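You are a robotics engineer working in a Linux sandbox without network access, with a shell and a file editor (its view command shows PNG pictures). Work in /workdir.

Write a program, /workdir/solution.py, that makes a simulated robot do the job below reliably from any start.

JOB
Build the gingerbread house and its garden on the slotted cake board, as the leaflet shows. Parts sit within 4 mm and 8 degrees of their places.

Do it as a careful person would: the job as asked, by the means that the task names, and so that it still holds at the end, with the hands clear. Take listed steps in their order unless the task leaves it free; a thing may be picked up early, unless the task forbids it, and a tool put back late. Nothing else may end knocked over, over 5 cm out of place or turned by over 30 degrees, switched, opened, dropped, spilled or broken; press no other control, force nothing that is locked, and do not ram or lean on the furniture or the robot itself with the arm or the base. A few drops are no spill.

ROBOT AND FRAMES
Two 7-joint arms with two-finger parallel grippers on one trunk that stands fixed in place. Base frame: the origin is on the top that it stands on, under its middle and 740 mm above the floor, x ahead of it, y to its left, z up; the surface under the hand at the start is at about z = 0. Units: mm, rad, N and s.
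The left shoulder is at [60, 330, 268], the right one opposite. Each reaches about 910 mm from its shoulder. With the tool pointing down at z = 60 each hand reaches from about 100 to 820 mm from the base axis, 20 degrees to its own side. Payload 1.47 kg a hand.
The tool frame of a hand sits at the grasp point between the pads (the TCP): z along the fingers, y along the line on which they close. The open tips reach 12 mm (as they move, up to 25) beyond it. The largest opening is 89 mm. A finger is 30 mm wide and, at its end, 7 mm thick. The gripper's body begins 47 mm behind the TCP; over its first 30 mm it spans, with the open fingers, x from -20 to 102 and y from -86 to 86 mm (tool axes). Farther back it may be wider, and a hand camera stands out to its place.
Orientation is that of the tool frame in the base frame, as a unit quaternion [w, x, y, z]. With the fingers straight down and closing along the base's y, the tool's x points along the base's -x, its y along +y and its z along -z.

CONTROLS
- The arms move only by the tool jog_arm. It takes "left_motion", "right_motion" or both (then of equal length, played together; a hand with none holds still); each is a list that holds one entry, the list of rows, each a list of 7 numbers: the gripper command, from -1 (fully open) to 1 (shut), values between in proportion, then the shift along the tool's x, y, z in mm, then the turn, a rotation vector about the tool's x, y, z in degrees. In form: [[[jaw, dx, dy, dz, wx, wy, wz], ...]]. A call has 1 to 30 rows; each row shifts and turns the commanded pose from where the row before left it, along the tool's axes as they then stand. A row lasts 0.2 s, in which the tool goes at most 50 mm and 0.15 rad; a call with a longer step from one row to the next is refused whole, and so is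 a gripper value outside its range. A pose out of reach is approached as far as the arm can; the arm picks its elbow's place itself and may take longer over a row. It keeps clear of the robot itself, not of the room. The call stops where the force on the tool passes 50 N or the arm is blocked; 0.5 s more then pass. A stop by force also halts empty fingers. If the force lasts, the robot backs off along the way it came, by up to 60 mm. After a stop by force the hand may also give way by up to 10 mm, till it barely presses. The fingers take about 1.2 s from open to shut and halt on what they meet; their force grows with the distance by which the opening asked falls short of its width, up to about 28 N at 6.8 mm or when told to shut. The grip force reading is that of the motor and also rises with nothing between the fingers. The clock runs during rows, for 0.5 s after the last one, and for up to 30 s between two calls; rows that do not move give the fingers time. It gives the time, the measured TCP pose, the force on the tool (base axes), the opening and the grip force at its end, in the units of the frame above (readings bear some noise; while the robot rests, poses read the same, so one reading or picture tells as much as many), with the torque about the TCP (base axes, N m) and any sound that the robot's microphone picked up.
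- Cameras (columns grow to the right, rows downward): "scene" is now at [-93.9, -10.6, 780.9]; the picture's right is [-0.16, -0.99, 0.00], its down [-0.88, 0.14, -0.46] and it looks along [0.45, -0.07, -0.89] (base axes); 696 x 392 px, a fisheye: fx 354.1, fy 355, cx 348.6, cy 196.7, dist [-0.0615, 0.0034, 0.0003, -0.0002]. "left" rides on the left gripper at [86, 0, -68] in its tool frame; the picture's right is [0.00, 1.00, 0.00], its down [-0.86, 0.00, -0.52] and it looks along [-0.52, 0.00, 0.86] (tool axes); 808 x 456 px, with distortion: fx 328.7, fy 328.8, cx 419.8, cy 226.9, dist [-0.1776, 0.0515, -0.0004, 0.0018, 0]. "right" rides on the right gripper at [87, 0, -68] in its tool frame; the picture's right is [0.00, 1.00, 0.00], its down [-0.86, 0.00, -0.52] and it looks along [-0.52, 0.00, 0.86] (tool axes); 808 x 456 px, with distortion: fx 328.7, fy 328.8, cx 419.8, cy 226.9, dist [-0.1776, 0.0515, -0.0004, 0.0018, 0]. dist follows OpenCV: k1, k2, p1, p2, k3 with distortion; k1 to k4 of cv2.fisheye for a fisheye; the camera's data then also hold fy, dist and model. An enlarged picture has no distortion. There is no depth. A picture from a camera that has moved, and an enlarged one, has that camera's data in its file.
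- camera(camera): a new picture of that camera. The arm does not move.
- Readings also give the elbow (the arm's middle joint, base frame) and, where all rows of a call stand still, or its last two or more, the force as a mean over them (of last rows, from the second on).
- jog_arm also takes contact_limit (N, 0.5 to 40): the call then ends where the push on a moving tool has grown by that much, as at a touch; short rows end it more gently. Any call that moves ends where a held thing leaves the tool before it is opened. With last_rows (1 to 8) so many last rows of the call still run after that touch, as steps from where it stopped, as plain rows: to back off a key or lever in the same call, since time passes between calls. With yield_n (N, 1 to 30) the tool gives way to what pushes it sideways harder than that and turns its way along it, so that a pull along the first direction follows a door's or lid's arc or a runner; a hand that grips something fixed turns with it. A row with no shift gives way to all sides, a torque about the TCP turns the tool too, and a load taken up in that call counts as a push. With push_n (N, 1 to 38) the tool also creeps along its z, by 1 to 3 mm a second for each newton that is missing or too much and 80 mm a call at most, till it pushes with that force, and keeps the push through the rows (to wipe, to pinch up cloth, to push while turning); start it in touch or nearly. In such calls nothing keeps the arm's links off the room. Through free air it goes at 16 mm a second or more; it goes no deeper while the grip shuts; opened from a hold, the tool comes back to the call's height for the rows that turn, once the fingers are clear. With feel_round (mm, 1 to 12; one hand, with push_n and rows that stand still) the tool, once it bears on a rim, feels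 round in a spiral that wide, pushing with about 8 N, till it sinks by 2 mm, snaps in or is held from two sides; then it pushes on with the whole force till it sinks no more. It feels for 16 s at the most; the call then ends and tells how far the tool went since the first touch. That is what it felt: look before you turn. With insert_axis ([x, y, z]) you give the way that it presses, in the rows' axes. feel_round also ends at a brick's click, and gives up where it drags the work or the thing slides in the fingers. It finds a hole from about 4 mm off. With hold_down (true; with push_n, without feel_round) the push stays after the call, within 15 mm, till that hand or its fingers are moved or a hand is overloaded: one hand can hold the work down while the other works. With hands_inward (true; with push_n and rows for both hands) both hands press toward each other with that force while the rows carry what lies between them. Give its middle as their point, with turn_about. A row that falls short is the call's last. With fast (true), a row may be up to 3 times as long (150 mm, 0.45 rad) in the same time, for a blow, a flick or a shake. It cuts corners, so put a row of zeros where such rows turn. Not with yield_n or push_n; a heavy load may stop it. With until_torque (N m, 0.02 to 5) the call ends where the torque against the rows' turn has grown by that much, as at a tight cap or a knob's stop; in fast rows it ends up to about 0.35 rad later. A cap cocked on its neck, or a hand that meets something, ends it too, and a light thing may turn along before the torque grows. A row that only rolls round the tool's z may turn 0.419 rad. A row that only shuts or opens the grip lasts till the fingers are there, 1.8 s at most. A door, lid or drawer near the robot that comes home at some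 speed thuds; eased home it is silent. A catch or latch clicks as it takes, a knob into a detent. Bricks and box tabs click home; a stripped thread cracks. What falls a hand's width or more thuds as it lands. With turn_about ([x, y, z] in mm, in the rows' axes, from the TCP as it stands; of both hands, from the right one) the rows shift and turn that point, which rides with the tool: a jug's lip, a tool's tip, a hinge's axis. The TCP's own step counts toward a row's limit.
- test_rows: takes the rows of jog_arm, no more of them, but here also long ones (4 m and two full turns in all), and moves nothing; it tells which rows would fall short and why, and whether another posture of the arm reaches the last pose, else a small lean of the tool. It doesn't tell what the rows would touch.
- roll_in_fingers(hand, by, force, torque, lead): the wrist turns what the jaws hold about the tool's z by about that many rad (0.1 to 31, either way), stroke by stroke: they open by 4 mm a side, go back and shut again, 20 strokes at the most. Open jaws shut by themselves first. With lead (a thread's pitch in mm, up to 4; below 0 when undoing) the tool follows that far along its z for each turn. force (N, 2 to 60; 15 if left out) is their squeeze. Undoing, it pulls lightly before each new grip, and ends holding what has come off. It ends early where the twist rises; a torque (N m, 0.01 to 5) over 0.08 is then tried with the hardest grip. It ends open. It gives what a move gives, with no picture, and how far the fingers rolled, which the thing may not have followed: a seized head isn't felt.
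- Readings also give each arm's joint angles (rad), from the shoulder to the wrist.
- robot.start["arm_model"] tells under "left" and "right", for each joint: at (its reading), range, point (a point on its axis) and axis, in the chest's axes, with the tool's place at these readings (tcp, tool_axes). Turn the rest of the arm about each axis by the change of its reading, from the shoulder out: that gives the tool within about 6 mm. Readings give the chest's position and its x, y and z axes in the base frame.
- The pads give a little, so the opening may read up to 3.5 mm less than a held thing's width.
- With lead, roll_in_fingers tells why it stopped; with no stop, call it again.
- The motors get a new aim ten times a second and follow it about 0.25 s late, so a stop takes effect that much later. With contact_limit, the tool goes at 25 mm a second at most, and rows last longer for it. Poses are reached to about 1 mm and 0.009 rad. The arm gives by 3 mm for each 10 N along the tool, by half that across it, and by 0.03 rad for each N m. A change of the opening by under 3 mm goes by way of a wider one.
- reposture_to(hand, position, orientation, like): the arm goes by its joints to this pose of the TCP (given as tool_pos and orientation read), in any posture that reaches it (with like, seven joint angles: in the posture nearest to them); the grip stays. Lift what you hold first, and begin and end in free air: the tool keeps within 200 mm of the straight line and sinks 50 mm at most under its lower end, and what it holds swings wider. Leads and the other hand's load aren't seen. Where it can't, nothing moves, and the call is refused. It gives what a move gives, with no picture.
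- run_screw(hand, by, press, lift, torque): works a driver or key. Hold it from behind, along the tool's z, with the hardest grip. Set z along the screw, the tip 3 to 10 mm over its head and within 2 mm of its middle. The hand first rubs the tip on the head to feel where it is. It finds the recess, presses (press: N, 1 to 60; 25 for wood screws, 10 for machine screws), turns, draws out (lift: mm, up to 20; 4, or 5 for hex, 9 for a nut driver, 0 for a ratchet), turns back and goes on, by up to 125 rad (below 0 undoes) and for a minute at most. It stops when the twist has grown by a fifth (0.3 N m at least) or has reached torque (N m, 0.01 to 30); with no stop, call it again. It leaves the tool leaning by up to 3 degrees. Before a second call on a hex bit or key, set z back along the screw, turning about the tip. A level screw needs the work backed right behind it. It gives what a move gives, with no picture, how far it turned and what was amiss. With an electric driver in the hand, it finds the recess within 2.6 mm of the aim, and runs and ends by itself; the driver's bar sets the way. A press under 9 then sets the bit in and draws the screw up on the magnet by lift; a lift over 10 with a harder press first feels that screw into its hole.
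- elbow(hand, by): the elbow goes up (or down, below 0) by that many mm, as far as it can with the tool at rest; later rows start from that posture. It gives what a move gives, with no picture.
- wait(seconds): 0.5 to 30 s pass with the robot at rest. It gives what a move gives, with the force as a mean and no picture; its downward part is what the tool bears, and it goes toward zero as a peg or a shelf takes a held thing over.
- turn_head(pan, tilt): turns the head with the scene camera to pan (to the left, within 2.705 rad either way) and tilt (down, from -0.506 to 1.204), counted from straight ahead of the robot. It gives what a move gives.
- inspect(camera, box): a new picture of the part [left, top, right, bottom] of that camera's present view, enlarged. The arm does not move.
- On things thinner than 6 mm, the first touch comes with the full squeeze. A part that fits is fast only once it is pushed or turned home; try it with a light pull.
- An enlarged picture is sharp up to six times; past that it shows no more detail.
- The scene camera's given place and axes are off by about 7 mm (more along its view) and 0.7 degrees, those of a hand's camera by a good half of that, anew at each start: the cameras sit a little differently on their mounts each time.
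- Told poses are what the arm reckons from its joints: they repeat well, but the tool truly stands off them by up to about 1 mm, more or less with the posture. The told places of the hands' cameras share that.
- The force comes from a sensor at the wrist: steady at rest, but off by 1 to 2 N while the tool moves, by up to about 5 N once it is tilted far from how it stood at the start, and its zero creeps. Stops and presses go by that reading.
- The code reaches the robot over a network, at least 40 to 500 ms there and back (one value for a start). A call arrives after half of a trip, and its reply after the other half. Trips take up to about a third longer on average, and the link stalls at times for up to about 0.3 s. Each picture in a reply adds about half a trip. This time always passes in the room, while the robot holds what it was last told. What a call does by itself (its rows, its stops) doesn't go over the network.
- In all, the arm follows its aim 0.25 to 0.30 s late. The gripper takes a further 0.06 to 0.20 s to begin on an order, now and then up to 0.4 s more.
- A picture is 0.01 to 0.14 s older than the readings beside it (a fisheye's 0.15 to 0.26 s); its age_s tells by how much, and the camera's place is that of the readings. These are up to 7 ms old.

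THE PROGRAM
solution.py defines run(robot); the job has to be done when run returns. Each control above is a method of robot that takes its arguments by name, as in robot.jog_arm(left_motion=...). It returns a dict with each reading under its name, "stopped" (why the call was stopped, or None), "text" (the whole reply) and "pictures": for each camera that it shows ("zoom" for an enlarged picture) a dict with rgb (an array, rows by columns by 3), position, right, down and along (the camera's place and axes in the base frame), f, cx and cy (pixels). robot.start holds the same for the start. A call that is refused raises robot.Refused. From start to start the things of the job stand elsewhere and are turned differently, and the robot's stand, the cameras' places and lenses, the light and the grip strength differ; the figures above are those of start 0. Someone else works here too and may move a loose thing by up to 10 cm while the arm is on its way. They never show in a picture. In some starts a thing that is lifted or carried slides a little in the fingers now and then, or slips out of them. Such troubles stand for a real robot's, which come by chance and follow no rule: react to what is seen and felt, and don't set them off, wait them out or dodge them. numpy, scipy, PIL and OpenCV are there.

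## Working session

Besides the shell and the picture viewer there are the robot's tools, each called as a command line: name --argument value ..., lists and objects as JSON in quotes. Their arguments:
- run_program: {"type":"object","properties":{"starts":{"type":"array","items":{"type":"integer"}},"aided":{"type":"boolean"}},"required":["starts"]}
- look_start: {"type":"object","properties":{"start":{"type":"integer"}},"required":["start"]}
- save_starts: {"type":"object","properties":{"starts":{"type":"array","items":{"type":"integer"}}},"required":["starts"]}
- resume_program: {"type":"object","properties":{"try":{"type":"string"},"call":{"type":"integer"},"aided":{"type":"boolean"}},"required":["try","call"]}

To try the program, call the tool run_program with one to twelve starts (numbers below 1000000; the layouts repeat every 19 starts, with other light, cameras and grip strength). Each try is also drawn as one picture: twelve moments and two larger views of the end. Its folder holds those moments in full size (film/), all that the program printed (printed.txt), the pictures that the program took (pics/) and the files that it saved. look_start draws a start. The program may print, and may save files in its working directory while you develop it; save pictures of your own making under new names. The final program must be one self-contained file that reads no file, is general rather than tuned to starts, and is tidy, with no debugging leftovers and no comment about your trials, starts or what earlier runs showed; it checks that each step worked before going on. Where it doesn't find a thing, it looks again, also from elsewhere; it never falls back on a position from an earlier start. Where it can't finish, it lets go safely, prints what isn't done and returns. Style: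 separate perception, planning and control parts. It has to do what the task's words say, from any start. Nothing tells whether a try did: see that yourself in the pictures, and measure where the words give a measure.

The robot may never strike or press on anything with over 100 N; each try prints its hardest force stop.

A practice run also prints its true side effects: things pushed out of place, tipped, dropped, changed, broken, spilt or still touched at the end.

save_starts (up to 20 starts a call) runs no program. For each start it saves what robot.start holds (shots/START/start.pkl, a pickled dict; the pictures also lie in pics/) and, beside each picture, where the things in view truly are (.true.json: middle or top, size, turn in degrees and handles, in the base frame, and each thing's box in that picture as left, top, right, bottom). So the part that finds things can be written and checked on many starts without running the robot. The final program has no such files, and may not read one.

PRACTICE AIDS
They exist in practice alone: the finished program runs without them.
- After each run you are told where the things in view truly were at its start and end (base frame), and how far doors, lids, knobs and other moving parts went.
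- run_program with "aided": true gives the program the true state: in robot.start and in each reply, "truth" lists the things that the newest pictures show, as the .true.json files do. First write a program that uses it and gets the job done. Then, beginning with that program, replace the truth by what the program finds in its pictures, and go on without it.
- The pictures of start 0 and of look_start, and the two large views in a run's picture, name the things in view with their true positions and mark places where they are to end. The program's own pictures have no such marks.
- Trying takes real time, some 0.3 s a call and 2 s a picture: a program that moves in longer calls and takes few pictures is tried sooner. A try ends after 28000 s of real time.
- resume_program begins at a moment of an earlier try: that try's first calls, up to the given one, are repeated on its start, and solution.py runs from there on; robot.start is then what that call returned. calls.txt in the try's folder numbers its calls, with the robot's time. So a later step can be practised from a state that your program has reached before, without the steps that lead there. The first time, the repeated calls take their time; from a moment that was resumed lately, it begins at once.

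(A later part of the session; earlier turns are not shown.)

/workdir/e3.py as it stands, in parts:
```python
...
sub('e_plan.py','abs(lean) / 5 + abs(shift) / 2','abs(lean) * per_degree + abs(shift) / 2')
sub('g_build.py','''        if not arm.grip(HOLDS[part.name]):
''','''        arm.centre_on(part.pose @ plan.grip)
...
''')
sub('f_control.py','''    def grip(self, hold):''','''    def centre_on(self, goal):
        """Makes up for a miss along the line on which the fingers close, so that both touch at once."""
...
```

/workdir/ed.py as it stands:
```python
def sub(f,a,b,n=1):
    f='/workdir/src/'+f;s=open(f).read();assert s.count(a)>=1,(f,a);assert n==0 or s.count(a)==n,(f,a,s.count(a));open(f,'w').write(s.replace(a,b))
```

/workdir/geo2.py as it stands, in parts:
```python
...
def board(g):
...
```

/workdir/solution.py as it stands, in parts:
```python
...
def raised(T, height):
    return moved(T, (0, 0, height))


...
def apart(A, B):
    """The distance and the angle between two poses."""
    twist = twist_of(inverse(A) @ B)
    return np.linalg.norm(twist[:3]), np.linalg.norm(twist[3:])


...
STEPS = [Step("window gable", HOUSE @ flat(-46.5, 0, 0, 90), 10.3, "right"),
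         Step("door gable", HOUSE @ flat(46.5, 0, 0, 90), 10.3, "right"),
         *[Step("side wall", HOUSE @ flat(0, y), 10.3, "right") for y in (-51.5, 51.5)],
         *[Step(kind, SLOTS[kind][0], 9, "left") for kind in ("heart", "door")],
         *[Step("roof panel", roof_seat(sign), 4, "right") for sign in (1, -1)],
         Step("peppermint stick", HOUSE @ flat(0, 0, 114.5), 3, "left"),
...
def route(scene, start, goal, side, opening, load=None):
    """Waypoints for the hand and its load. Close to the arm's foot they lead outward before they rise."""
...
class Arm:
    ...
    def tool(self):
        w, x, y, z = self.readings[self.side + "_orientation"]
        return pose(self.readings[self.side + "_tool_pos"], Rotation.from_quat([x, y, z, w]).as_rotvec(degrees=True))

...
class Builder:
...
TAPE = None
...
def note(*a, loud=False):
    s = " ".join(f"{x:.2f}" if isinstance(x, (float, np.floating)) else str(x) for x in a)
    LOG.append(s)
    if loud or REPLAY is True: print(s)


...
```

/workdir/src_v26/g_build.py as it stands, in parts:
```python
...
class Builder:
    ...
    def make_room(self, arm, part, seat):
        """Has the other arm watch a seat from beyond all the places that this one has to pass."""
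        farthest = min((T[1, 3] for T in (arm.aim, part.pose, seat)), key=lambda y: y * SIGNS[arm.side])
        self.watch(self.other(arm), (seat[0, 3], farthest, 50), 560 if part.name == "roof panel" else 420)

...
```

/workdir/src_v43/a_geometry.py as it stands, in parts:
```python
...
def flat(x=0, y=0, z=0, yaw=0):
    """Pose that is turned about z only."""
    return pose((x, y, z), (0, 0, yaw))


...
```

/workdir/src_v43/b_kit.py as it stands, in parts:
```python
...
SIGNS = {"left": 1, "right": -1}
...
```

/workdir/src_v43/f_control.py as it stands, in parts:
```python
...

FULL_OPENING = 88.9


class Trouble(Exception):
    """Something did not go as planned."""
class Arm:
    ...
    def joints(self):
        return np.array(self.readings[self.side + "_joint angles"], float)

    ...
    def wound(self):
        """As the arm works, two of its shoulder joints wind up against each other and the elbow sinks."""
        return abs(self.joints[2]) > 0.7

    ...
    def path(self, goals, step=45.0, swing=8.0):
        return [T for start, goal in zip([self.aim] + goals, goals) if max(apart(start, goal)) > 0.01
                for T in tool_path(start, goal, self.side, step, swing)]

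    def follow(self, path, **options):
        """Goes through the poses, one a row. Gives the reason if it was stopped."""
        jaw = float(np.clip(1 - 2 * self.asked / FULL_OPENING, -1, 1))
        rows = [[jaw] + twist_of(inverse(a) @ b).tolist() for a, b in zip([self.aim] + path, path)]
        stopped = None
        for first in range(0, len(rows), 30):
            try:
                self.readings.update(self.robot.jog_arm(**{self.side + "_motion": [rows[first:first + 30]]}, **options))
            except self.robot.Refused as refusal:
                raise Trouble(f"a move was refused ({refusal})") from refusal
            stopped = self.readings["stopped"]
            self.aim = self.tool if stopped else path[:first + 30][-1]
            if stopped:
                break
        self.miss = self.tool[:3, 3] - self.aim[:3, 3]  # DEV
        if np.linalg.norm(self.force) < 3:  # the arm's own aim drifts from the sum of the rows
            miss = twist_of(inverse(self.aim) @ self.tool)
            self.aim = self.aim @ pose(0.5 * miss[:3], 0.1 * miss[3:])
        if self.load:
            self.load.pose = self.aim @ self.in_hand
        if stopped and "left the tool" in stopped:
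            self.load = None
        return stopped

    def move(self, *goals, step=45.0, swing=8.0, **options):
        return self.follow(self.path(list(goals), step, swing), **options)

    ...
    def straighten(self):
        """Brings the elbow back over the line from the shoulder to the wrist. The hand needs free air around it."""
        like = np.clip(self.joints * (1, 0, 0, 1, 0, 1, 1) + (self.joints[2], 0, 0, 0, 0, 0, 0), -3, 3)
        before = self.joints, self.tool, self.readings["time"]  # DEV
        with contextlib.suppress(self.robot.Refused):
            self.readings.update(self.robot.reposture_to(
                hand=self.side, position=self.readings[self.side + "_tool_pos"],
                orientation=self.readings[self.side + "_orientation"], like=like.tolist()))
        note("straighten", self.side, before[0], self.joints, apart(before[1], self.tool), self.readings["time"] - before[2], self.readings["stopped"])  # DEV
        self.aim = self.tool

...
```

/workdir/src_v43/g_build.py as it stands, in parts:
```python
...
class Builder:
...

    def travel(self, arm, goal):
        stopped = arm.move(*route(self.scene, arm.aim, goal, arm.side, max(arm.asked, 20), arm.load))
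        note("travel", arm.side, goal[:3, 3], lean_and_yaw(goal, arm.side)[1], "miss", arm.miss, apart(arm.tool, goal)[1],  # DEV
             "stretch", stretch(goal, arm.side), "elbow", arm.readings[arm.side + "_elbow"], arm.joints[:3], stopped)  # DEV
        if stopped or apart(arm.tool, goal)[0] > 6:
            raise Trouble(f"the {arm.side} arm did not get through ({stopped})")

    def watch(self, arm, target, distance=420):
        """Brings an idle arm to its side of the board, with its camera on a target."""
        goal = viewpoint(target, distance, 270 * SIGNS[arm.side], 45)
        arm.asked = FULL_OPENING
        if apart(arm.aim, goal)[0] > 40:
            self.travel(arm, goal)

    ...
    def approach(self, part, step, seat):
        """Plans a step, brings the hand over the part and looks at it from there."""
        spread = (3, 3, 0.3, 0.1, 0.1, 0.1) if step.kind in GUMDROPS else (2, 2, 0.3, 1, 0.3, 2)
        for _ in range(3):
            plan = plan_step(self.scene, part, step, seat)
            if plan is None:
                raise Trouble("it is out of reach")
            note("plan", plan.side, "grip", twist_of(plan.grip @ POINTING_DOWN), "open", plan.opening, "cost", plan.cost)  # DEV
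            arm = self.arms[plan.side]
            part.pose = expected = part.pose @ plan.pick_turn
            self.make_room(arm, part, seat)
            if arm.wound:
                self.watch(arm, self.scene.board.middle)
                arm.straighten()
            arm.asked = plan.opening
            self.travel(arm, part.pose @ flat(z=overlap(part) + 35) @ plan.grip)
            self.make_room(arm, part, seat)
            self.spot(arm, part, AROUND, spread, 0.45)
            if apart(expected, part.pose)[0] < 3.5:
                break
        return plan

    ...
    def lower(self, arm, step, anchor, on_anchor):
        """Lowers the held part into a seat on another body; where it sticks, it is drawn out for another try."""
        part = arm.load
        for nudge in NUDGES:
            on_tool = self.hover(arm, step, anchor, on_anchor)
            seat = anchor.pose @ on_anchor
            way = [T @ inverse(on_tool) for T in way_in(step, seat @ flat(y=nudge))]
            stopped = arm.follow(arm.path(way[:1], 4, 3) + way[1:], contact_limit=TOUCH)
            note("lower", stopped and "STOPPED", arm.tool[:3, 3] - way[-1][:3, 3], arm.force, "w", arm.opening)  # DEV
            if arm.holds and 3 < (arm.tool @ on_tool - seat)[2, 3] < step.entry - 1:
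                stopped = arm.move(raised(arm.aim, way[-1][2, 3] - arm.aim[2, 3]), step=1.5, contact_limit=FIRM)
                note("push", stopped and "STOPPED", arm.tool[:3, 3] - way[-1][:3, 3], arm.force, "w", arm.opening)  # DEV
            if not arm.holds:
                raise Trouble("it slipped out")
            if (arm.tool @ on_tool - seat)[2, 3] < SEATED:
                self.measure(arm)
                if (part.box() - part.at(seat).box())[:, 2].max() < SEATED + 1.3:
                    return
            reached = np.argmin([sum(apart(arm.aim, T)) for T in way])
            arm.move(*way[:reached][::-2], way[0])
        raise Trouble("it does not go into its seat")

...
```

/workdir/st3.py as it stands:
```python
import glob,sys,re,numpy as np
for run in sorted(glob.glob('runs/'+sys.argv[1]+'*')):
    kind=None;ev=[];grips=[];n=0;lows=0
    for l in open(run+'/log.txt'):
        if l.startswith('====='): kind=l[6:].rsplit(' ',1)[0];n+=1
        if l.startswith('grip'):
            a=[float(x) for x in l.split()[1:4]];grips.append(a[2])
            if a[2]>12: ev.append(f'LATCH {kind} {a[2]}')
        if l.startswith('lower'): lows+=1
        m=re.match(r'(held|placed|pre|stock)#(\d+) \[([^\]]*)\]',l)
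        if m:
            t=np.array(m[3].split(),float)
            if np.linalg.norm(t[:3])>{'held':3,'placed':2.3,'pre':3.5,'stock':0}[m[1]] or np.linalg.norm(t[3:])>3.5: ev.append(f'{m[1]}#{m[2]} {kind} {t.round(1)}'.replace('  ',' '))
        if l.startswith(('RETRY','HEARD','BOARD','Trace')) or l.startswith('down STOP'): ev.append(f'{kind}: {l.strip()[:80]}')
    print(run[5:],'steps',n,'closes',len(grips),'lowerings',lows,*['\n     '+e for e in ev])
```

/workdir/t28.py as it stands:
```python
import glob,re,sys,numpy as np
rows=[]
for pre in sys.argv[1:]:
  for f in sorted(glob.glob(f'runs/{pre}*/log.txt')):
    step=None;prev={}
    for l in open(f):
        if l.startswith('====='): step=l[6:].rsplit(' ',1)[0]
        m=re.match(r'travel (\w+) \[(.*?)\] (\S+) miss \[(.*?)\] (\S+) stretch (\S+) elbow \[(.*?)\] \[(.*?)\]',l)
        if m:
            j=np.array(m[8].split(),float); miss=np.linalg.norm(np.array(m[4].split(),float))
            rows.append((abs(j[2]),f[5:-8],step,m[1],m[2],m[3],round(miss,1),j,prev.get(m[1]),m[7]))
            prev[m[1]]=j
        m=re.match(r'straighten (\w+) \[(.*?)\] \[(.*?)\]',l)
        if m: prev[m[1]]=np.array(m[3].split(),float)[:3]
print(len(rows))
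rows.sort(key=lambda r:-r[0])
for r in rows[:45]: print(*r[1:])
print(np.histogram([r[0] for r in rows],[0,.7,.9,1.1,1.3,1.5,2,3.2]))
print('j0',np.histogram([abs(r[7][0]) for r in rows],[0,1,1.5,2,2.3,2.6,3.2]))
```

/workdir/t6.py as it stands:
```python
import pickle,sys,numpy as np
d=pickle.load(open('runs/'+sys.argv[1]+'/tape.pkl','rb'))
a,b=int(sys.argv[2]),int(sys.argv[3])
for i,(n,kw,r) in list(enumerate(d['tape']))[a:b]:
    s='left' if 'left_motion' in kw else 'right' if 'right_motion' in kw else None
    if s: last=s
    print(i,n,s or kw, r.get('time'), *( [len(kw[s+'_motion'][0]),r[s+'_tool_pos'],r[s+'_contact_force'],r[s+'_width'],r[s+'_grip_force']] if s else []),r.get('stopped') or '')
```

```bash
cd /workdir; cat > e4.py <<'E'
from ed import sub
sub('f_control.py','''        return abs(self.joints[2]) > 0.7''','''        return abs(self.joints[2]) > 0.95''')
sub('f_control.py','''            stopped = self.readings["stopped"]
            self.aim = self.tool if stopped else path[:first + 30][-1]
            if stopped:
                break
''','''            stopped, self.aim = self.readings["stopped"], path[:first + 30][-1]
            if not stopped and apart(self.aim, self.tool)[0] > 6:
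                stopped = FELL_SHORT
            if stopped:
                self.aim = self.tool
                break
''')
sub('f_control.py','''FULL_OPENING = 88.9
''','''FULL_OPENING = 88.9
FELL_SHORT = "it fell short"
''')
sub('f_control.py','''        """Brings the elbow back over the line from the shoulder to the wrist. The hand needs free air around it."""
''','''        """Lifts the hand into free air, and brings the elbow back over the line from the shoulder to the wrist."""
        self.move(raised(self.aim, 100))
''')
sub('g_build.py','''    def travel(self, arm, goal):
        stopped = arm.move(*route(self.scene, arm.aim, goal, arm.side, max(arm.asked, 20), arm.load))
''','''    def travel(self, arm, goal, straightened=False):
        """Takes a hand over the things on the table. A wound arm is straightened: with a load, only if it has to be."""
        stopped = arm.move(*route(self.scene, arm.aim, goal, arm.side, max(arm.asked, 20), arm.load))
''')
sub('g_build.py','''        if stopped or apart(arm.tool, goal)[0] > 6:
            raise Trouble(f"the {arm.side} arm did not get through ({stopped})")
''','''        if arm.wound and not straightened and (stopped == FELL_SHORT or not (stopped or arm.load)):
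            arm.straighten()
            self.travel(arm, goal, True)
        elif stopped:
            raise Trouble(f"the {arm.side} arm did not get through ({stopped})")
''')
sub('g_build.py','''            if arm.wound:
                self.watch(arm, self.scene.board.middle)
                arm.straighten()
''','')
sub('g_build.py','''            if not arm.holds:
                raise Trouble("it slipped out")
''','''            if not arm.holds:  # the check tells whether it has dropped home
                return
''')
E
python3 e4.py; grep -n "def make_room" -A6 src/g_build.py; python3 build.py; python3 - <<'E'
import pickle,glob,numpy as np
import solution as S
# largest misses of calls that were not stopped, by kind of call
for f in sorted(glob.glob('runs/043*/log.txt'))+sorted(glob.glob('runs/041*/log.txt')):
    import re
    m=[np.linalg.norm(np.array(x.split(),float)) for x in re.findall(r'miss \[(.*?)\]',open(f).read())]
    print(f,np.round(sorted(m)[-3:],1))
E
```

```text
46:    def make_room(self, arm, part, seat):
47-        """Has the other arm watch a seat from beyond all the places that this one has to pass."""
48-        places = arm.aim, part.pose, seat, self.scene.board.pose @ flat(y=110 * SIGNS[arm.side])
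49-        farthest = min((T[1, 3] for T in places), key=lambda y: y * SIGNS[arm.side])
50-        self.watch(self.other(arm), (seat[0, 3], farthest, 50), 560 if part.name == "roof panel" else 420)
51-
52-    def innermost_first(self):
runs/043_start239/log.txt [1.8 1.8 1.9]
runs/043_start240/log.txt [1.8 2.4 3.2]
runs/043_start241/log.txt [2.2 2.2 2.4]
runs/043_start242/log.txt [1.9 2.1 2.2]
runs/043_start243/log.txt [1.6 1.8 2. ]
runs/043_start244/log.txt [1.8 2.3 2.7]
runs/043_start245/log.txt [ 21.8  85.5 356.8]
runs/043_start246/log.txt [1.8 2.  2.1]
runs/043_start257/log.txt [1.9 2.2 2.5]
runs/043_start269/log.txt [1.6 1.7 1.9]
runs/041_start228/log.txt [2.  2.  2.9]
runs/041_start229/log.txt [2.2 2.3 3.1]
runs/041_start230/log.txt [2.4 2.8 3.9]
runs/041_start232/log.txt [2.3 3.  3. ]
runs/041_start233/log.txt [3.3 3.3 4.6]
runs/041_start234/log.txt [3.1 3.4 3.7]
runs/041_start235/log.txt [2.2 2.6 2.7]
runs/041_start236/log.txt [3.4 3.9 4.1]
runs/041_start237/log.txt [2.1 2.1 3.4]
runs/041_start250/log.txt [2.6 3.3 4.5]
```

```bash
cd /workdir; python3 - <<'E'
from ed import sub
sub('f_control.py','apart(self.aim, self.tool)[0] > 6:','apart(self.aim, self.tool)[0] > 8:')
sub('g_build.py','''        places = arm.aim, part.pose, seat, self.scene.board.pose @ flat(y=110 * SIGNS[arm.side])
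        farthest = min((T[1, 3] for T in places), key=lambda y: y * SIGNS[arm.side])
''','''        farthest = min((T[1, 3] for T in (arm.aim, part.pose, seat)), key=lambda y: y * SIGNS[arm.side])
''')
E
python3 build.py
```

```text
(no output)
```

run_program --starts '[245,230,232]' --aided true

```text
start 245: the program ran to its end; ended at 862 s after 616 calls; force stops 0; side effects: none; picture: runs/044_start245/film.png
truly, at the start (base frame, mm): slotted cake board middle [455.0, -77.0, 12.0], turned 92.0 degrees; gingerbread door gable middle [379.0, -358.0, 56.0], turned 90.0 degrees; gingerbread window gable middle [334.0, -358.0, 56.0], turned 90.0 degrees; gingerbread side wall middle [424.0, -414.0, 34.0], turned 90.0 degrees; gingerbread roof panel middle [525.0, -414.0, 15.0], turned 90.0 degrees; gingerbread tree foot middle [385.0, 155.0, 35.0], turned 90.0 degrees; gingerbread tree top middle [340.0, 155.0, 43.0], turned 90.0 degrees; gingerbread fence middle [430.0, 151.0, 23.0], turned 90.0 degrees; gingerbread side wall middle [424.0, -302.0, 34.0], turned 90.0 degrees; gingerbread roof panel middle [525.0, -302.0, 15.0], turned 90.0 degrees; gingerbread tree foot middle [385.0, 255.0, 35.0], turned 90.0 degrees; gingerbread tree top middle [340.0, 255.0, 43.0], turned 90.0 degrees; gingerbread fence middle [430.0, 259.0, 23.0], turned 90.0 degrees; gingerbread door middle [475.0, 155.0, 28.0], turned 90.0 degrees; gingerbread heart middle [475.0, 255.0, 27.0], turned 90.0 degrees; peppermint stick middle [523.0, 205.0, 17.0], turned 1.0 degrees
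truly, at the end (base frame, mm): slotted cake board middle [455.0, -77.0, 12.0], turned 92.0 degrees; gingerbread door gable middle [452.0, -78.0, 64.0], turned -88.0 degrees; gingerbread window gable middle [359.0, -81.0, 64.0], turned -88.0 degrees; gingerbread roof panel middle [407.0, -119.0, 101.0], turned 92.0 degrees; gingerbread tree foot middle [445.0, -186.0, 43.0], turned 92.0 degrees; gingerbread tree top middle [444.0, -186.0, 63.0], turned -177.0 degrees; gingerbread fence middle [555.0, -168.0, 31.0], turned 92.0 degrees; gingerbread side wall middle [407.0, -131.0, 42.0], turned 3.0 degrees; gingerbread roof panel middle [403.0, -40.0, 101.0], turned 92.0 degrees; gingerbread tree foot middle [471.0, 31.0, 43.0], turned 92.0 degrees; gingerbread tree top middle [471.0, 31.0, 63.0], turned -178.0 degrees; gingerbread fence middle [547.0, 20.0, 31.0], turned 92.0 degrees; gingerbread door middle [480.0, -51.0, 36.0], turned -153.0 degrees; gingerbread heart middle [501.0, -146.0, 35.0], turned 92.0 degrees; peppermint stick middle [405.0, -80.0, 126.0], turned 92.0 degrees; red gumdrop middle [519.0, -101.0, 22.0], turned 163.0 degrees
The house and its garden are built.

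start 230: the program ran to its end; ended at 838 s after 641 calls; force stops 0; side effects: none; picture: runs/044_start230/film.png
truly, at the start (base frame, mm): slotted cake board middle [519.0, 1.0, 12.0], turned 86.0 degrees; gingerbread door gable middle [435.0, -285.0, 56.0], turned 90.0 degrees; gingerbread window gable middle [390.0, -285.0, 56.0], turned 90.0 degrees; gingerbread side wall middle [480.0, -341.0, 34.0], turned 90.0 degrees; gingerbread roof panel middle [581.0, -341.0, 15.0], turned 90.0 degrees; gingerbread tree foot middle [435.0, 255.0, 35.0], turned 90.0 degrees; gingerbread tree top middle [390.0, 255.0, 43.0], turned 90.0 degrees; gingerbread fence middle [480.0, 251.0, 23.0], turned 90.0 degrees; gingerbread side wall middle [480.0, -229.0, 34.0], turned 90.0 degrees; gingerbread roof panel middle [581.0, -229.0, 15.0], turned 90.0 degrees; gingerbread tree foot middle [435.0, 355.0, 35.0], turned 90.0 degrees; gingerbread tree top middle [390.0, 355.0, 43.0], turned 90.0 degrees; gingerbread fence middle [480.0, 359.0, 23.0], turned 90.0 degrees; gingerbread door middle [525.0, 255.0, 28.0], turned 90.0 degrees; gingerbread heart middle [525.0, 355.0, 27.0], turned 90.0 degrees; peppermint stick middle [573.0, 305.0, 17.0], turned 0.0 degrees
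truly, at the end (base frame, mm): slotted cake board middle [519.0, 1.0, 12.0], turned 86.0 degrees; gingerbread door gable middle [516.0, 2.0, 64.0], turned 86.0 degrees; gingerbread window gable middle [423.0, 8.0, 64.0], turned 86.0 degrees; gingerbread roof panel middle [467.0, -35.0, 101.0], turned 86.0 degrees; gingerbread tree foot middle [497.0, -106.0, 43.0], turned 86.0 degrees; gingerbread tree top middle [497.0, -105.0, 63.0], turned 176.0 degrees; gingerbread fence middle [609.0, -99.0, 31.0], turned -94.0 degrees; gingerbread side wall middle [467.0, -47.0, 42.0], turned -4.0 degrees; gingerbread roof panel middle [473.0, 44.0, 101.0], turned 86.0 degrees; gingerbread tree foot middle [547.0, 107.0, 43.0], turned -94.0 degrees; gingerbread tree top middle [547.0, 107.0, 63.0], turned -4.0 degrees; gingerbread fence middle [622.0, 88.0, 31.0], turned -94.0 degrees; gingerbread door middle [547.0, 24.0, 36.0], turned -159.0 degrees; gingerbread heart middle [557.0, -72.0, 35.0], turned -94.0 degrees; peppermint stick middle [469.0, 5.0, 126.0], turned -94.0 degrees; red gumdrop middle [581.0, -30.0, 22.0], turned 180.0 degrees
The house and its garden are built.

start 232: the program ran to its end; ended at 802 s after 646 calls; force stops 0; side effects: none; picture: runs/044_start232/film.png
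truly, at the start (base frame, mm): slotted cake board middle [493.0, -4.0, 12.0], turned 89.0 degrees; gingerbread door gable middle [435.0, -285.0, 56.0], turned 90.0 degrees; gingerbread window gable middle [390.0, -285.0, 56.0], turned 90.0 degrees; gingerbread side wall middle [480.0, -341.0, 34.0], turned 90.0 degrees; gingerbread roof panel middle [581.0, -341.0, 15.0], turned 90.0 degrees; gingerbread tree foot middle [420.0, 238.0, 35.0], turned 93.0 degrees; gingerbread tree top middle [375.0, 236.0, 43.0], turned 93.0 degrees; gingerbread fence middle [465.0, 237.0, 23.0], turned 93.0 degrees; gingerbread side wall middle [480.0, -229.0, 34.0], turned 90.0 degrees; gingerbread roof panel middle [581.0, -229.0, 15.0], turned 90.0 degrees; gingerbread tree foot middle [414.0, 338.0, 35.0], turned 93.0 degrees; gingerbread tree top middle [369.0, 336.0, 43.0], turned 93.0 degrees; gingerbread fence middle [459.0, 345.0, 23.0], turned 93.0 degrees; gingerbread door middle [510.0, 243.0, 28.0], turned 93.0 degrees; gingerbread heart middle [504.0, 343.0, 27.0], turned 93.0 degrees; peppermint stick middle [555.0, 296.0, 17.0], turned 3.0 degrees
truly, at the end (base frame, mm): slotted cake board middle [493.0, -4.0, 12.0], turned 89.0 degrees; gingerbread door gable middle [490.0, -4.0, 64.0], turned 89.0 degrees; gingerbread window gable middle [397.0, -2.0, 64.0], turned 89.0 degrees; gingerbread roof panel middle [443.0, -42.0, 101.0], turned 89.0 degrees; gingerbread tree foot middle [476.0, -111.0, 43.0], turned 89.0 degrees; gingerbread tree top middle [476.0, -112.0, 63.0], turned 179.0 degrees; gingerbread fence middle [587.0, -99.0, 31.0], turned 88.0 degrees; gingerbread side wall middle [443.0, -54.0, 42.0], turned -1.0 degrees; gingerbread roof panel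 middle [444.0, 37.0, 101.0], turned 89.0 degrees; gingerbread tree foot middle [516.0, 104.0, 43.0], turned 89.0 degrees; gingerbread tree top middle [516.0, 104.0, 63.0], turned 178.0 degrees; gingerbread fence middle [592.0, 89.0, 31.0], turned 89.0 degrees; gingerbread door middle [520.0, 21.0, 36.0], turned -156.0 degrees; gingerbread heart middle [535.0, -75.0, 35.0], turned 88.0 degrees; peppermint stick middle [443.0, -3.0, 126.0], turned 89.0 degrees; red gumdrop middle [556.0, -31.0, 22.0], turned -153.0 degrees
The house and its garden are built.
```

```bash
cd /workdir; python3 st3.py 044; python3 t28.py 044 | cut -c1-170 | (head -16; tail -2); grep -h straighten runs/044*/log.txt | cut -c1-200
```

```text
044_start230 steps 19 closes 74 lowerings 19 
     held#84 green gumdrop [-1.6 0. -0.1 0.1 5.2 -0. ]
044_start232 steps 19 closes 76 lowerings 19
044_start245 steps 19 closes 64 lowerings 19
210
044_start230 None left 546.43 -26.21 157.   95.00 1.1 [ 3.   -0.75 -2.11] None 283.9, 316.0, 464.1
044_start232 peppermint stick left 555.7  295.91  82.45 92.79 0.7 [ 2.17 -0.62 -2.01] [ 0.89 -0.41 -0.65] 206.1, 459.8, 493.0
044_start245 heart left 475.26 254.8  108.5  89.97 0.7 [ 1.85 -0.37 -1.65] [ 0.89 -0.48 -0.48] 141.0, 421.0, 540.2
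044_start245 fence left 430.26 258.82 100.3  89.97 1.8 [ 1.28 -0.2  -1.1 ] [ 1.1   0.94 -0.58] 94.8, 377.1, 559.9
044_start245 tree foot left 385.26 256.95 125.41 89.97 0.8 [ 1.1  -0.52 -0.95] [ 1.32  0.79 -0.56] 44.2, 455.0, 538.2
044_start245 tree top left 470.21  31.18 179.74 182.32 1.3 [ 1.49  0.27 -0.92] [ 1.18 -0.81 -0.91] 110.9, 225.1, 542.0
044_start245 tree top left 340.26 254.86 141.3  89.97 0.6 [ 1.18 -0.81 -0.91] [ 1.37  0.74 -0.68] 26.0, 521.1, 494.0
044_start230 fence left 479.75 240.3  102.26 270.05 1.1 [ 1.25  0.27 -0.89] [ 0.9   0.3  -0.53] 132.9, 238.9, 542.1
044_start245 fence left 430.22 155.03 101.67 89.97 0.9 [ 1.26 -0.04 -0.88] [ 1.49  0.27 -0.92] 105.0, 322.9, 562.1
044_start245 tree foot left 470.56  33.16 105.63 92.26 0.6 [ 1.42  0.38 -0.86] [ 1.1  -0.52 -0.95] 119.9, 195.9, 527.0
044_start245 tree top left 340.22 154.86 141.3  89.97 0.7 [ 1.39 -0.52 -0.83] [ 1.42  0.38 -0.86] 78.0, 449.0, 540.2
044_start245 tree foot left 385.22 154.84 125.5  89.97 0.4 [ 1.31 -0.26 -0.82] [ 1.46  0.33 -0.66] 86.9, 378.9, 560.0
044_start232 roof panel left 443.66 326.51 400.77 270.00 1.5 [ 0.84 -0.44 -0.74] [ 0.98  0.57 -0.55] 27.0, 420.0, 549.9
044_start230 fence left 479.65 358.53 100.3  270.05 1.1 [ 0.65  0.06 -0.72] [ 0.58  0.78 -0.03] 125.0, 323.9, 558.0
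044_start230 tree foot left 434.66 348.22 124.68 270.05 1.0 [ 0.76 -0.17 -0.68] [ 0.95  0.63 -0.21] 76.0, 360.9, 564.0
(array([196,   7,   3,   1,   0,   1,   2]), array([0. , 0.7, 0.9, 1.1, 1.3, 1.5, 2. , 3.2]))
j0 (array([189,  18,   1,   1,   0,   1]), array([0. , 1. , 1.5, 2. , 2.3, 2.6, 3.2]))
straighten left [ 3.   -0.68 -2.02  1.39 -0.58  1.4  -0.52] [ 0.61  0.41  0.01  1.42  0.04  1.27 -0.88] (np.float64(0.1414213562373701), np.float64(0.22900011705161777)) 3.60 None
straighten left [ 2.   -0.49 -1.77  1.99 -0.54  1.1  -1.07] [-0.11  0.13  0.18  2.02 -0.03  0.98 -1.43] (np.float64(0.3000000000000489), np.float64(0.30309026158824726)) 3.20 None
straighten left [ 1.53 -0.46 -1.22  2.23 -0.47  1.13 -1.01] [ 0.45 -0.14 -0.26  2.25 -0.04  1.03 -1.36] (np.float64(0.519615242270655), np.float64(1.1141247299339873e-17)) 2.30 None
straighten left [ 1.15 -0.46 -0.88  2.41 -0.4   1.07 -1.05] [ 0.37 -0.29 -0.17  2.42 -0.05  1.   -1.34] (np.float64(0.9000000000000197), np.float64(0.08098342097046084)) 1.90 None
```

```bash
cd /workdir; python3 t6.py 043_start245 150 200 | cut -c1-140 | grep -n "jog_arm left [0-9.]* [0-9][0-9]" ; sed -n 1,3p runs/043_start245/calls.txt; cat build.py; cat x2.py | head -20
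```

```text
23:172 jog_arm left 252.3 23 [474.8, 254.0, 107.8] [-0.3, 0.3, 0.1] 24.9 0.2 
49:198 jog_arm left 285.1 15 [497.9, -92.9, 160.3] [-0.4, 0.5, -0.2] 6.9 2.1 
1 1.4 s turn_head
2 1.6 s camera
3 3.0 s jog_arm
import glob,sys
final='final' in sys.argv
out=''
for f in sorted(glob.glob('/workdir/src/*.py')):
    if final and 'z_dev' in f: continue
    out+=''.join(l for l in open(f) if not(final and l.rstrip().endswith('# DEV')))
for a in sys.argv[1:]:
    if '=' in a: out+=a+'\n'
open('/workdir/solution.py','w').write(out)
compile(out,'solution','exec')


_build = Builder.build
_seen = []
def _hook(self, step, turn):
    sc = self.scene
    if turn == 0:
        _seen.append(step)
        def shift(group, d):
            shift_bodies(group, group[0].pose)(np.array(d, float)); note("SHIFTED", d, loud=True)
        if len(_seen) == 2: shift(sc.group(sc.trays["right"]), (40, -45, 0, 0, 0, 7))
        if len(_seen) == 3: shift(sc.group(sc.board), (-30, 35, 0, 0, 0, -6))
        if len(_seen) == 5: shift(sc.group(sc.trays["left"]), (-50, 60, 0, 0, 0, -10))
        if len(_seen) == 6: shift(sc.group(sc.board), (-60, -50, 0, 0, 0, 8))
        if len(_seen) == 8: raise Trouble("end of the experiment")
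    if len(_seen) == 8: raise Trouble("end of the experiment")
    return _build(self, step, turn)
Builder.build = _hook
```

```bash
cd /workdir; cat > x3.py <<'E'

def _travel(self, arm, goal, straightened=False):
    stopped = arm.move(*route(self.scene, arm.aim, goal, arm.side, max(arm.asked, 20), arm.load))
    note("travel", arm.side, goal[:3, 3], arm.joints, stopped, arm.tool[:3, 3], arm.opening, arm.squeeze, loud=len(TAPE.tape) > 197)
    if arm.wound and not straightened and stopped == FELL_SHORT:
        arm.straighten()
        self.travel(arm, goal, True)
    elif stopped:
        raise Trouble(f"the {arm.side} arm did not get through ({stopped})")
Builder.travel = _travel
del STEPS[5:]
E
python3 build.py 'RESUME=("/workdir/runs/043_start245",197)' && cat x3.py >> solution.py; sed -n 195,199p runs/043_start245/calls.txt
```

```text
195 279.0 s jog_arm
196 280.2 s wait
197 281.8 s jog_arm
198 285.1 s jog_arm
199 285.3 s camera
```

resume_program --try "043_start245" --call 197 --aided true

```text
start 245: the program ran to its end; ended at 336 s after 18 calls; force stops 0; side effects: none; picture: runs/045_start245/film.png
truly, at the start (base frame, mm): slotted cake board middle [455.0, -77.0, 12.0], turned 92.0 degrees; gingerbread door gable middle [379.0, -358.0, 56.0], turned 90.0 degrees; gingerbread window gable middle [334.0, -358.0, 56.0], turned 90.0 degrees; gingerbread side wall middle [424.0, -414.0, 34.0], turned 90.0 degrees; gingerbread roof panel middle [525.0, -414.0, 15.0], turned 90.0 degrees; gingerbread tree foot middle [385.0, 155.0, 35.0], turned 90.0 degrees; gingerbread tree top middle [340.0, 155.0, 43.0], turned 90.0 degrees; gingerbread fence middle [430.0, 151.0, 23.0], turned 90.0 degrees; gingerbread side wall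 middle [424.0, -302.0, 34.0], turned 90.0 degrees; gingerbread roof panel middle [525.0, -302.0, 15.0], turned 90.0 degrees; gingerbread tree foot middle [385.0, 255.0, 35.0], turned 90.0 degrees; gingerbread tree top middle [340.0, 255.0, 43.0], turned 90.0 degrees; gingerbread fence middle [430.0, 259.0, 23.0], turned 90.0 degrees; gingerbread door middle [475.0, 155.0, 28.0], turned 90.0 degrees; gingerbread heart middle [475.0, 255.0, 27.0], turned 90.0 degrees; peppermint stick middle [523.0, 205.0, 17.0], turned 1.0 degrees
truly, at the end (base frame, mm): slotted cake board middle [455.0, -77.0, 12.0], turned 92.0 degrees; gingerbread door gable middle [452.0, -77.0, 64.0], turned -88.0 degrees; gingerbread window gable middle [359.0, -81.0, 64.0], turned -87.0 degrees; gingerbread side wall middle [402.0, -28.0, 42.0], turned -178.0 degrees; gingerbread roof panel middle [525.0, -414.0, 15.0], turned 90.0 degrees; gingerbread tree foot middle [385.0, 155.0, 35.0], turned 90.0 degrees; gingerbread tree top middle [340.0, 155.0, 43.0], turned 90.0 degrees; gingerbread fence middle [430.0, 151.0, 23.0], turned 90.0 degrees; gingerbread side wall middle [407.0, -131.0, 42.0], turned 2.0 degrees; gingerbread roof panel middle [525.0, -302.0, 15.0], turned 90.0 degrees; gingerbread tree foot middle [385.0, 255.0, 35.0], turned 90.0 degrees; gingerbread tree top middle [340.0, 255.0, 43.0], turned 90.0 degrees; gingerbread fence middle [430.0, 259.0, 23.0], turned 90.0 degrees; gingerbread door middle [475.0, 155.0, 28.0], turned 90.0 degrees; gingerbread heart middle [500.0, -145.0, 35.0], turned 92.0 degrees; peppermint stick middle [523.0, 205.0, 17.0], turned 1.0 degrees
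travel left [ 500.54 -146.36   93.62] [ 3.06 -1.21 -1.59  1.43 -1.21  1.59 -0.18] it fell short [497.4 -93.7 160. ] 6.90 1.90
travel left [ 500.54 -146.36   93.62] [ 0.85  0.75 -0.04  1.35  0.03  1.04 -0.73] None [ 500.9 -145.7   94.3] 6.90 2.60
The house and its garden are built.
travel left [454.81 189.84 333.99] [ 0.67 -0.29 -0.39  2.05  0.13  1.29  1.83] None [453.8 189.5 333.9] 88.80 0.00
travel right [ 454.81 -344.92  333.99] [-0.37 -0.27  0.16  2.02  0.28  1.44  1.31] None [ 454.6 -345.2  333.7] 88.50 0.00
```

```bash
cd /workdir; python3 build.py final; wc -l solution.py; awk 'length>120' solution.py | wc -l; sed -n 1,300p solution.py
```

```text
1678 solution.py
0
import contextlib
import copy
import functools
import itertools
from collections import namedtuple

import cv2
import numpy as np
from scipy.ndimage import map_coordinates
from scipy.spatial import cKDTree
from scipy.spatial.transform import Rotation

# ============================================================================
# Geometry: poses are 4 x 4 matrices, lengths mm, angles degrees
# ============================================================================


def pose(xyz=(0, 0, 0), turn=(0, 0, 0)):
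    """Pose from a place and a rotation vector."""
    T = np.eye(4)
    T[:3, :3] = Rotation.from_rotvec(np.asarray(turn, float), degrees=True).as_matrix()
    T[:3, 3] = xyz
    return T


def flat(x=0, y=0, z=0, yaw=0):
    """Pose that is turned about z only."""
    return pose((x, y, z), (0, 0, yaw))


def inverse(T):
    return np.linalg.inv(T)


def moved(T, shift):
    """T shifted along the base's axes."""
    return pose(shift) @ T


def raised(T, height):
    return moved(T, (0, 0, height))


def apply(T, points):
    return np.asarray(points, float) @ T[:3, :3].T + T[:3, 3]


def turn_of(T):
    return Rotation.from_matrix(T[:3, :3]).as_rotvec(degrees=True)


def twist_of(T):
    """The six numbers that pose() makes T from."""
    return np.r_[T[:3, 3], turn_of(T)]


def apart(A, B):
    """The distance and the angle between two poses."""
    twist = twist_of(inverse(A) @ B)
    return np.linalg.norm(twist[:3]), np.linalg.norm(twist[3:])


def yaw_of(T):
    return np.degrees(np.arctan2(T[1, 0], T[0, 0]))


def wrap(angle, period=360.0):
    return (angle + period / 2) % period - period / 2


def unit(v):
    v = np.asarray(v, float)
    return v / (np.linalg.norm(v, axis=-1, keepdims=True) + 1e-12)


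class Solid:
    """A closed polyhedron of one paint, with sample points along its edges."""

    def __init__(self, vertices, faces, paint, rounding=0.0, spacing=2.0):
        self.vertices = np.asarray(vertices, float)
        self.paint, self.rounding = paint, rounding
        areas = np.array([np.cross(self.vertices[f], np.roll(self.vertices[f], -1, 0)).sum(0) for f in faces])
        if sum(a @ self.vertices[f[0]] for a, f in zip(areas, faces)) < 0:
            faces, areas = [f[::-1] for f in faces], -areas
        self.faces, self.normals = faces, unit(areas)
        self.offsets = np.array([n @ self.vertices[f[0]] for n, f in zip(self.normals, faces)])
        owner = {(a, b): k for k, f in enumerate(faces) for a, b in zip(f, f[1:] + f[:1])}
        samples = []
        for (a, b), k in owner.items():
            if a < b and self.normals[k] @ self.normals[owner[b, a]] < 0.9999:
                start, span = self.vertices[a], self.vertices[b] - self.vertices[a]
                count = max(1, int(np.linalg.norm(span) / spacing))
                samples += [(start + span * (i + 0.5) / count, unit(span), self.normals[k], self.normals[owner[b, a]])
                            for i in range(count)]
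        self.points, self.tangents, self.side_a, self.side_b = np.array(samples).transpose(1, 0, 2)


def loft(loops, paint, closed=False, at=np.eye(4), **options):
    """Solid through loops of equally many points; closed joins the last to the first."""
    n, count = len(loops[0]), len(loops)
    faces = [[k * n + i, k * n + (i + 1) % n, (k + 1) % count * n + (i + 1) % n, (k + 1) % count * n + i]
             for k in range(count if closed else count - 1) for i in range(n)]
    if not closed:
        faces += [list(range(n))[::-1], list(range((count - 1) * n, count * n))]
    return Solid(apply(at, np.vstack(loops)), faces, paint, **options)


def rectangle(length, width, z):
    return [(sx * length / 2, sy * width / 2, z) for sx, sy in ((1, 1), (-1, 1), (-1, -1), (1, -1))]


def circle(radius, z, count=24):
    return [(radius * np.cos(a), radius * np.sin(a), z) for a in np.arange(count) * 2 * np.pi / count]


def block(length, width, low, high, paint, **options):
    return loft([rectangle(length, width, low), rectangle(length, width, high)], paint, **options)


def lathe(profile, paint, **options):
    return loft([circle(radius, z) for radius, z in profile], paint, **options)


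def rod(start, end, radius, paint):
    axis = np.asarray(end) - start
    lean = Rotation.align_vectors([axis], [(0, 0, 1)])[0].as_rotvec(degrees=True)
    ends = [circle(radius, z, 10) for z in (-radius / 2, np.linalg.norm(axis) + radius / 2)]
    return loft(ends, paint, at=pose(start, lean), spacing=1000)


class Body:
    """Solids that move together, with their pose in the base frame."""

    def __init__(self, solids, at=np.eye(4), name=""):
        self.solids, self.pose, self.name = solids, at.copy(), name
        corners = np.vstack([solid.vertices for solid in solids])
        self.low, self.high = corners.min(0), corners.max(0)

    @property
    def middle(self):
        return apply(self.pose, (self.low + self.high) / 2)

    def box(self, margin=0.0):
        """The corners of the box around it."""
        return apply(self.pose, list(itertools.product(*zip(self.low - margin, self.high + margin))))

    def covers(self, places):
        """Whether places lie within its outline, as seen from above."""
        return (np.abs(apply(inverse(self.pose), places)[..., :2]) < self.high[:2]).all(-1)

    def points(self):
        """Points along all its edges."""
        return apply(self.pose, np.vstack([solid.points for solid in self.solids]))

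    def at(self, T):
        return Body(self.solids, T, self.name)


# ============================================================================
# The kit: shapes of the board, the trays and the parts, and the leaflet's places
# ============================================================================

SIGNS = {"left": 1, "right": -1}
THICKNESS = 7.0
BOARD_TOP = 12.0
TRAY_TOP = 4.3
PITCH = 40.0
NOTCH = (64.3, 53.6)
KNOB_RADIUS, KNOB_TOP = 10.0, 21.0

GABLE = [(54.7, 0), (54.8, 39.9), (70.9, 48.1), (77.5, 55.6), (71.4, 60.8), NOTCH, (3.6, 104.5)]
HALF_OUTLINES = {
    "window gable": GABLE,
    "door gable": [(9.5, 52), (15, 39.5), (15, 0)] + GABLE,
    "side wall": [(42.4, 0), (42.4, 60.2)],
    "heart": [(10, 0), (11, 1.5), (11, 11.5), (6.4, 15.6), (15.9, 26.1), (19.5, 31.2), (19.8, 36.5), (18, 41.2),
              (13.3, 44.3), (8, 45), (3.2, 42.8), (0, 39.2)],
    "door": [(12.3, 0), (13.4, 1.5), (13.4, 39), (7.8, 47.7)],
    "tree foot": [(15, 0), (15, 12), (27, 12), (15.5, 34), (22, 34), (11, 62), (6, 62), (3.9, 58.7), (3.9, 36)],
    "tree top": [(3.9, 24), (3.9, 3.3), (5.8, 0), (27, 0), (15.5, 22), (22, 22), (10, 50), (15, 50), (1.9, 77.8)],
    "fence": [(33.7, 0), (35, 1.5), (35, 29), (28, 36.8), (21, 28.8), (14, 36.8), (7, 28.8), (0, 36.8)],
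}


def cookie(half):
    """An upright part from its right half: x across, y through it, z up from its foot."""
    outline = list(half) + [(-x, z) for x, z in half[::-1] if x > 0]
    return [loft([[(x, y, z) for x, z in outline] for y in (-THICKNESS / 2, THICKNESS / 2)], "brown", rounding=0.8,
                 spacing=1.5)]


SHAPES = {kind: cookie(half) for kind, half in HALF_OUTLINES.items()}
SHAPES["roof panel"] = [block(124, 82, 0, THICKNESS, "brown", rounding=0.8),
                        lathe([(KNOB_RADIUS, THICKNESS), (KNOB_RADIUS, 18), (8, KNOB_TOP)], "red")]
SHAPES["peppermint stick"] = [lathe([(5, -60), (6, -59), (6, 59), (5, 60)], "sugar", at=pose(turn=(0, 90, 0)))]
GUMDROPS = {paint + " gumdrop": paint for paint in ("red", "green", "yellow", "purple")}
LYING = {"lying " + kind: paint for kind, paint in GUMDROPS.items()}
GUMDROP_PROFILE = [(7.8, 0), (8.9, 1.1), (8.5, 14), (6.35, 18.2), (2.7, 20)]
ON_ITS_SIDE = pose((-7, 0, 8.7), (0, 92, 0))
SHAPES.update({kind: [lathe(GUMDROP_PROFILE, paint, at=ON_ITS_SIDE if kind in LYING else np.eye(4), spacing=1.5)]
               for kind, paint in {**GUMDROPS, **LYING}.items()})

SLOTS = {"right tree": (flat(-15, -108, BOARD_TOP, 90), 38.8), "left tree": (flat(20, 108, BOARD_TOP, 90), 38.8),
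         "heart": (flat(43, -70, BOARD_TOP, 90), 30.8), "door": (flat(26, 25, BOARD_TOP, 25), 35.8),
         "right fence": (flat(96, -94, BOARD_TOP, 90), 78.8), "left fence": (flat(96, 94, BOARD_TOP, 90), 78.8)}
RINGS = {"red": flat(63, -26, BOARD_TOP), "green": flat(63, 26, BOARD_TOP),
         "yellow": flat(98, -26, BOARD_TOP), "purple": flat(98, 26, BOARD_TOP)}
HOUSE = flat(-50, 0, BOARD_TOP)


def board_shape():
    """The board; its x points from the house to the garden's gate."""
    def frame(length, width, height, at):
        loops = [rectangle(length - 2 * inset, width - 2 * inset, z)
                 for inset, z in ((0, 0), (0, height), (1.2, height), (4, height - 1.4), (4, 0))]
        return loft(loops, "white", closed=True, at=at, spacing=3)

    floor = [rectangle(85.4, 95.4, 0), rectangle(85.4, 95.4, 9.5), rectangle(82.4, 92.4, 11)]
    ring = [circle(radius, z) for radius, z in ((12.55, 0), (12.55, 5.3), (11.5, 5.3), (9.63, 4.15), (9.63, 0))]
    return ([block(230, 280, 0, BOARD_TOP, "blue", rounding=2.5, spacing=4), frame(108.5, 118.8, 10.4, HOUSE),
             loft(floor, "white", at=HOUSE, spacing=3)]
            + [frame(length, 15.6, 9, at) for at, length in SLOTS.values()]
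            + [loft(ring, "white", closed=True, at=at, spacing=9) for at in RINGS.values()])


# What each tray holds: kind, x, y and the length of the rails that it stands between.
TRAY_CONTENTS = {
    "right": [("window gable", -125, 0, 100), ("door gable", -80, 0, 100), ("side wall", -35, 56, 60),
              ("side wall", -35, -56, 60), ("roof panel", 66, 56, 0), ("roof panel", 66, -56, 0)],
    "left": [("heart", 10, 50, 32), ("door", 10, -50, 32), ("peppermint stick", 58, 0, 0),
             ("tree foot", -80, -50, 36), ("tree foot", -80, 50, 36), ("tree top", -125, -50, 52),
             ("tree top", -125, 50, 52), ("fence", -35, -54, 60), ("fence", -35, 54, 60)],
}


def tray_shape(side):
    def rounded(inset, z):
        corners = rectangle(298 - 32, 238 - 32, z)
        return [(x + (16 - inset) * np.cos(a), y + (16 - inset) * np.sin(a), z) for k, (x, y, _) in enumerate(corners)
                for a in (k + np.linspace(0, 1, 4)) * np.pi / 2]

    solids = [loft([rounded(3, 0), rounded(0, 12), rounded(3, 12), rounded(6, TRAY_TOP)], "tray", spacing=4)]
    for kind, x, y, rail in TRAY_CONTENTS[side]:
        if rail:
            solids += [block(6, rail, TRAY_TOP, TRAY_TOP + 10, "wood", at=flat(x + dx, y)) for dx in (-7, 7)]
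        elif kind == "peppermint stick":
            solids += [block(22, 8, TRAY_TOP, TRAY_TOP + 8, "wood", at=flat(x, y + dy)) for dy in (-40, 40)]
    return solids


def place_on_tray(kind, x, y):
    if kind == "roof panel":
        return flat(x, y, TRAY_TOP)
    return flat(x, y, 17 if kind == "peppermint stick" else TRAY_TOP, 90)


def leaflet_shape():
    """The leaflet on its stand; it faces along x."""
    sheet = pose((92, 0, 0), (0, -25, 0))
    return ([block(185, 424, 0, 4, "paper", spacing=10)]
            + [block(4, 424, z, z + 30, "paper", at=sheet, spacing=10) for z in range(0, 300, 30)])


def fingertip_reach(opening):
    """How far the fingertips stand beyond the TCP; the fingers swing on links."""
    return np.sqrt(53.5 ** 2 - (opening / 2 - 10) ** 2) - 28.9


@functools.lru_cache(maxsize=None)
def gripper_shape(opening):
    """The hand, in its tool frame."""
    tip, pad = fingertip_reach(opening), opening / 2
    solids = [block(60, 104, -150, -47, "shell", at=flat(2)), block(25, 32, -118, -82, "black", at=flat(-42.5)),
              block(34, 25, -98, -66, "black", at=flat(90))]
    for side in (1, -1):
        def section(inner, outer, z, half_width=15.0):
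            return [(x, side * (pad + y), z) for x, y in ((half_width, inner), (-half_width, inner),
                                                          (-half_width, outer), (half_width, outer))]
        solids += [loft([section(0, 7, tip, 13), section(0, 7, tip - 2), section(0, 7, tip - 40)], "black"),
                   loft([section(7, 12, tip - 14), section(7, 12, tip - 40)], "black"),
                   loft([section(0, 12, tip - 40), section(0, 32, tip - 60), section(10, 46, tip - 70)], "black")]
    return solids


# ============================================================================
# Perception: pictures, and models fitted to the edges in them
# ============================================================================

TRACKED_PAINTS = ("white", "brown", "red", "sugar", "tray", "green", "yellow", "purple")
EDGE_WEIGHT = 0.15  # neighbouring edge points share their errors


def camera_pose(picture):
    axes = np.array([picture["right"], picture["down"], picture["along"]], float).T
    return pose(picture["position"], Rotation.from_matrix(axes).as_rotvec(degrees=True))


class View:
    """A picture without distortion and the pose of its camera (right, down, along)."""
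```

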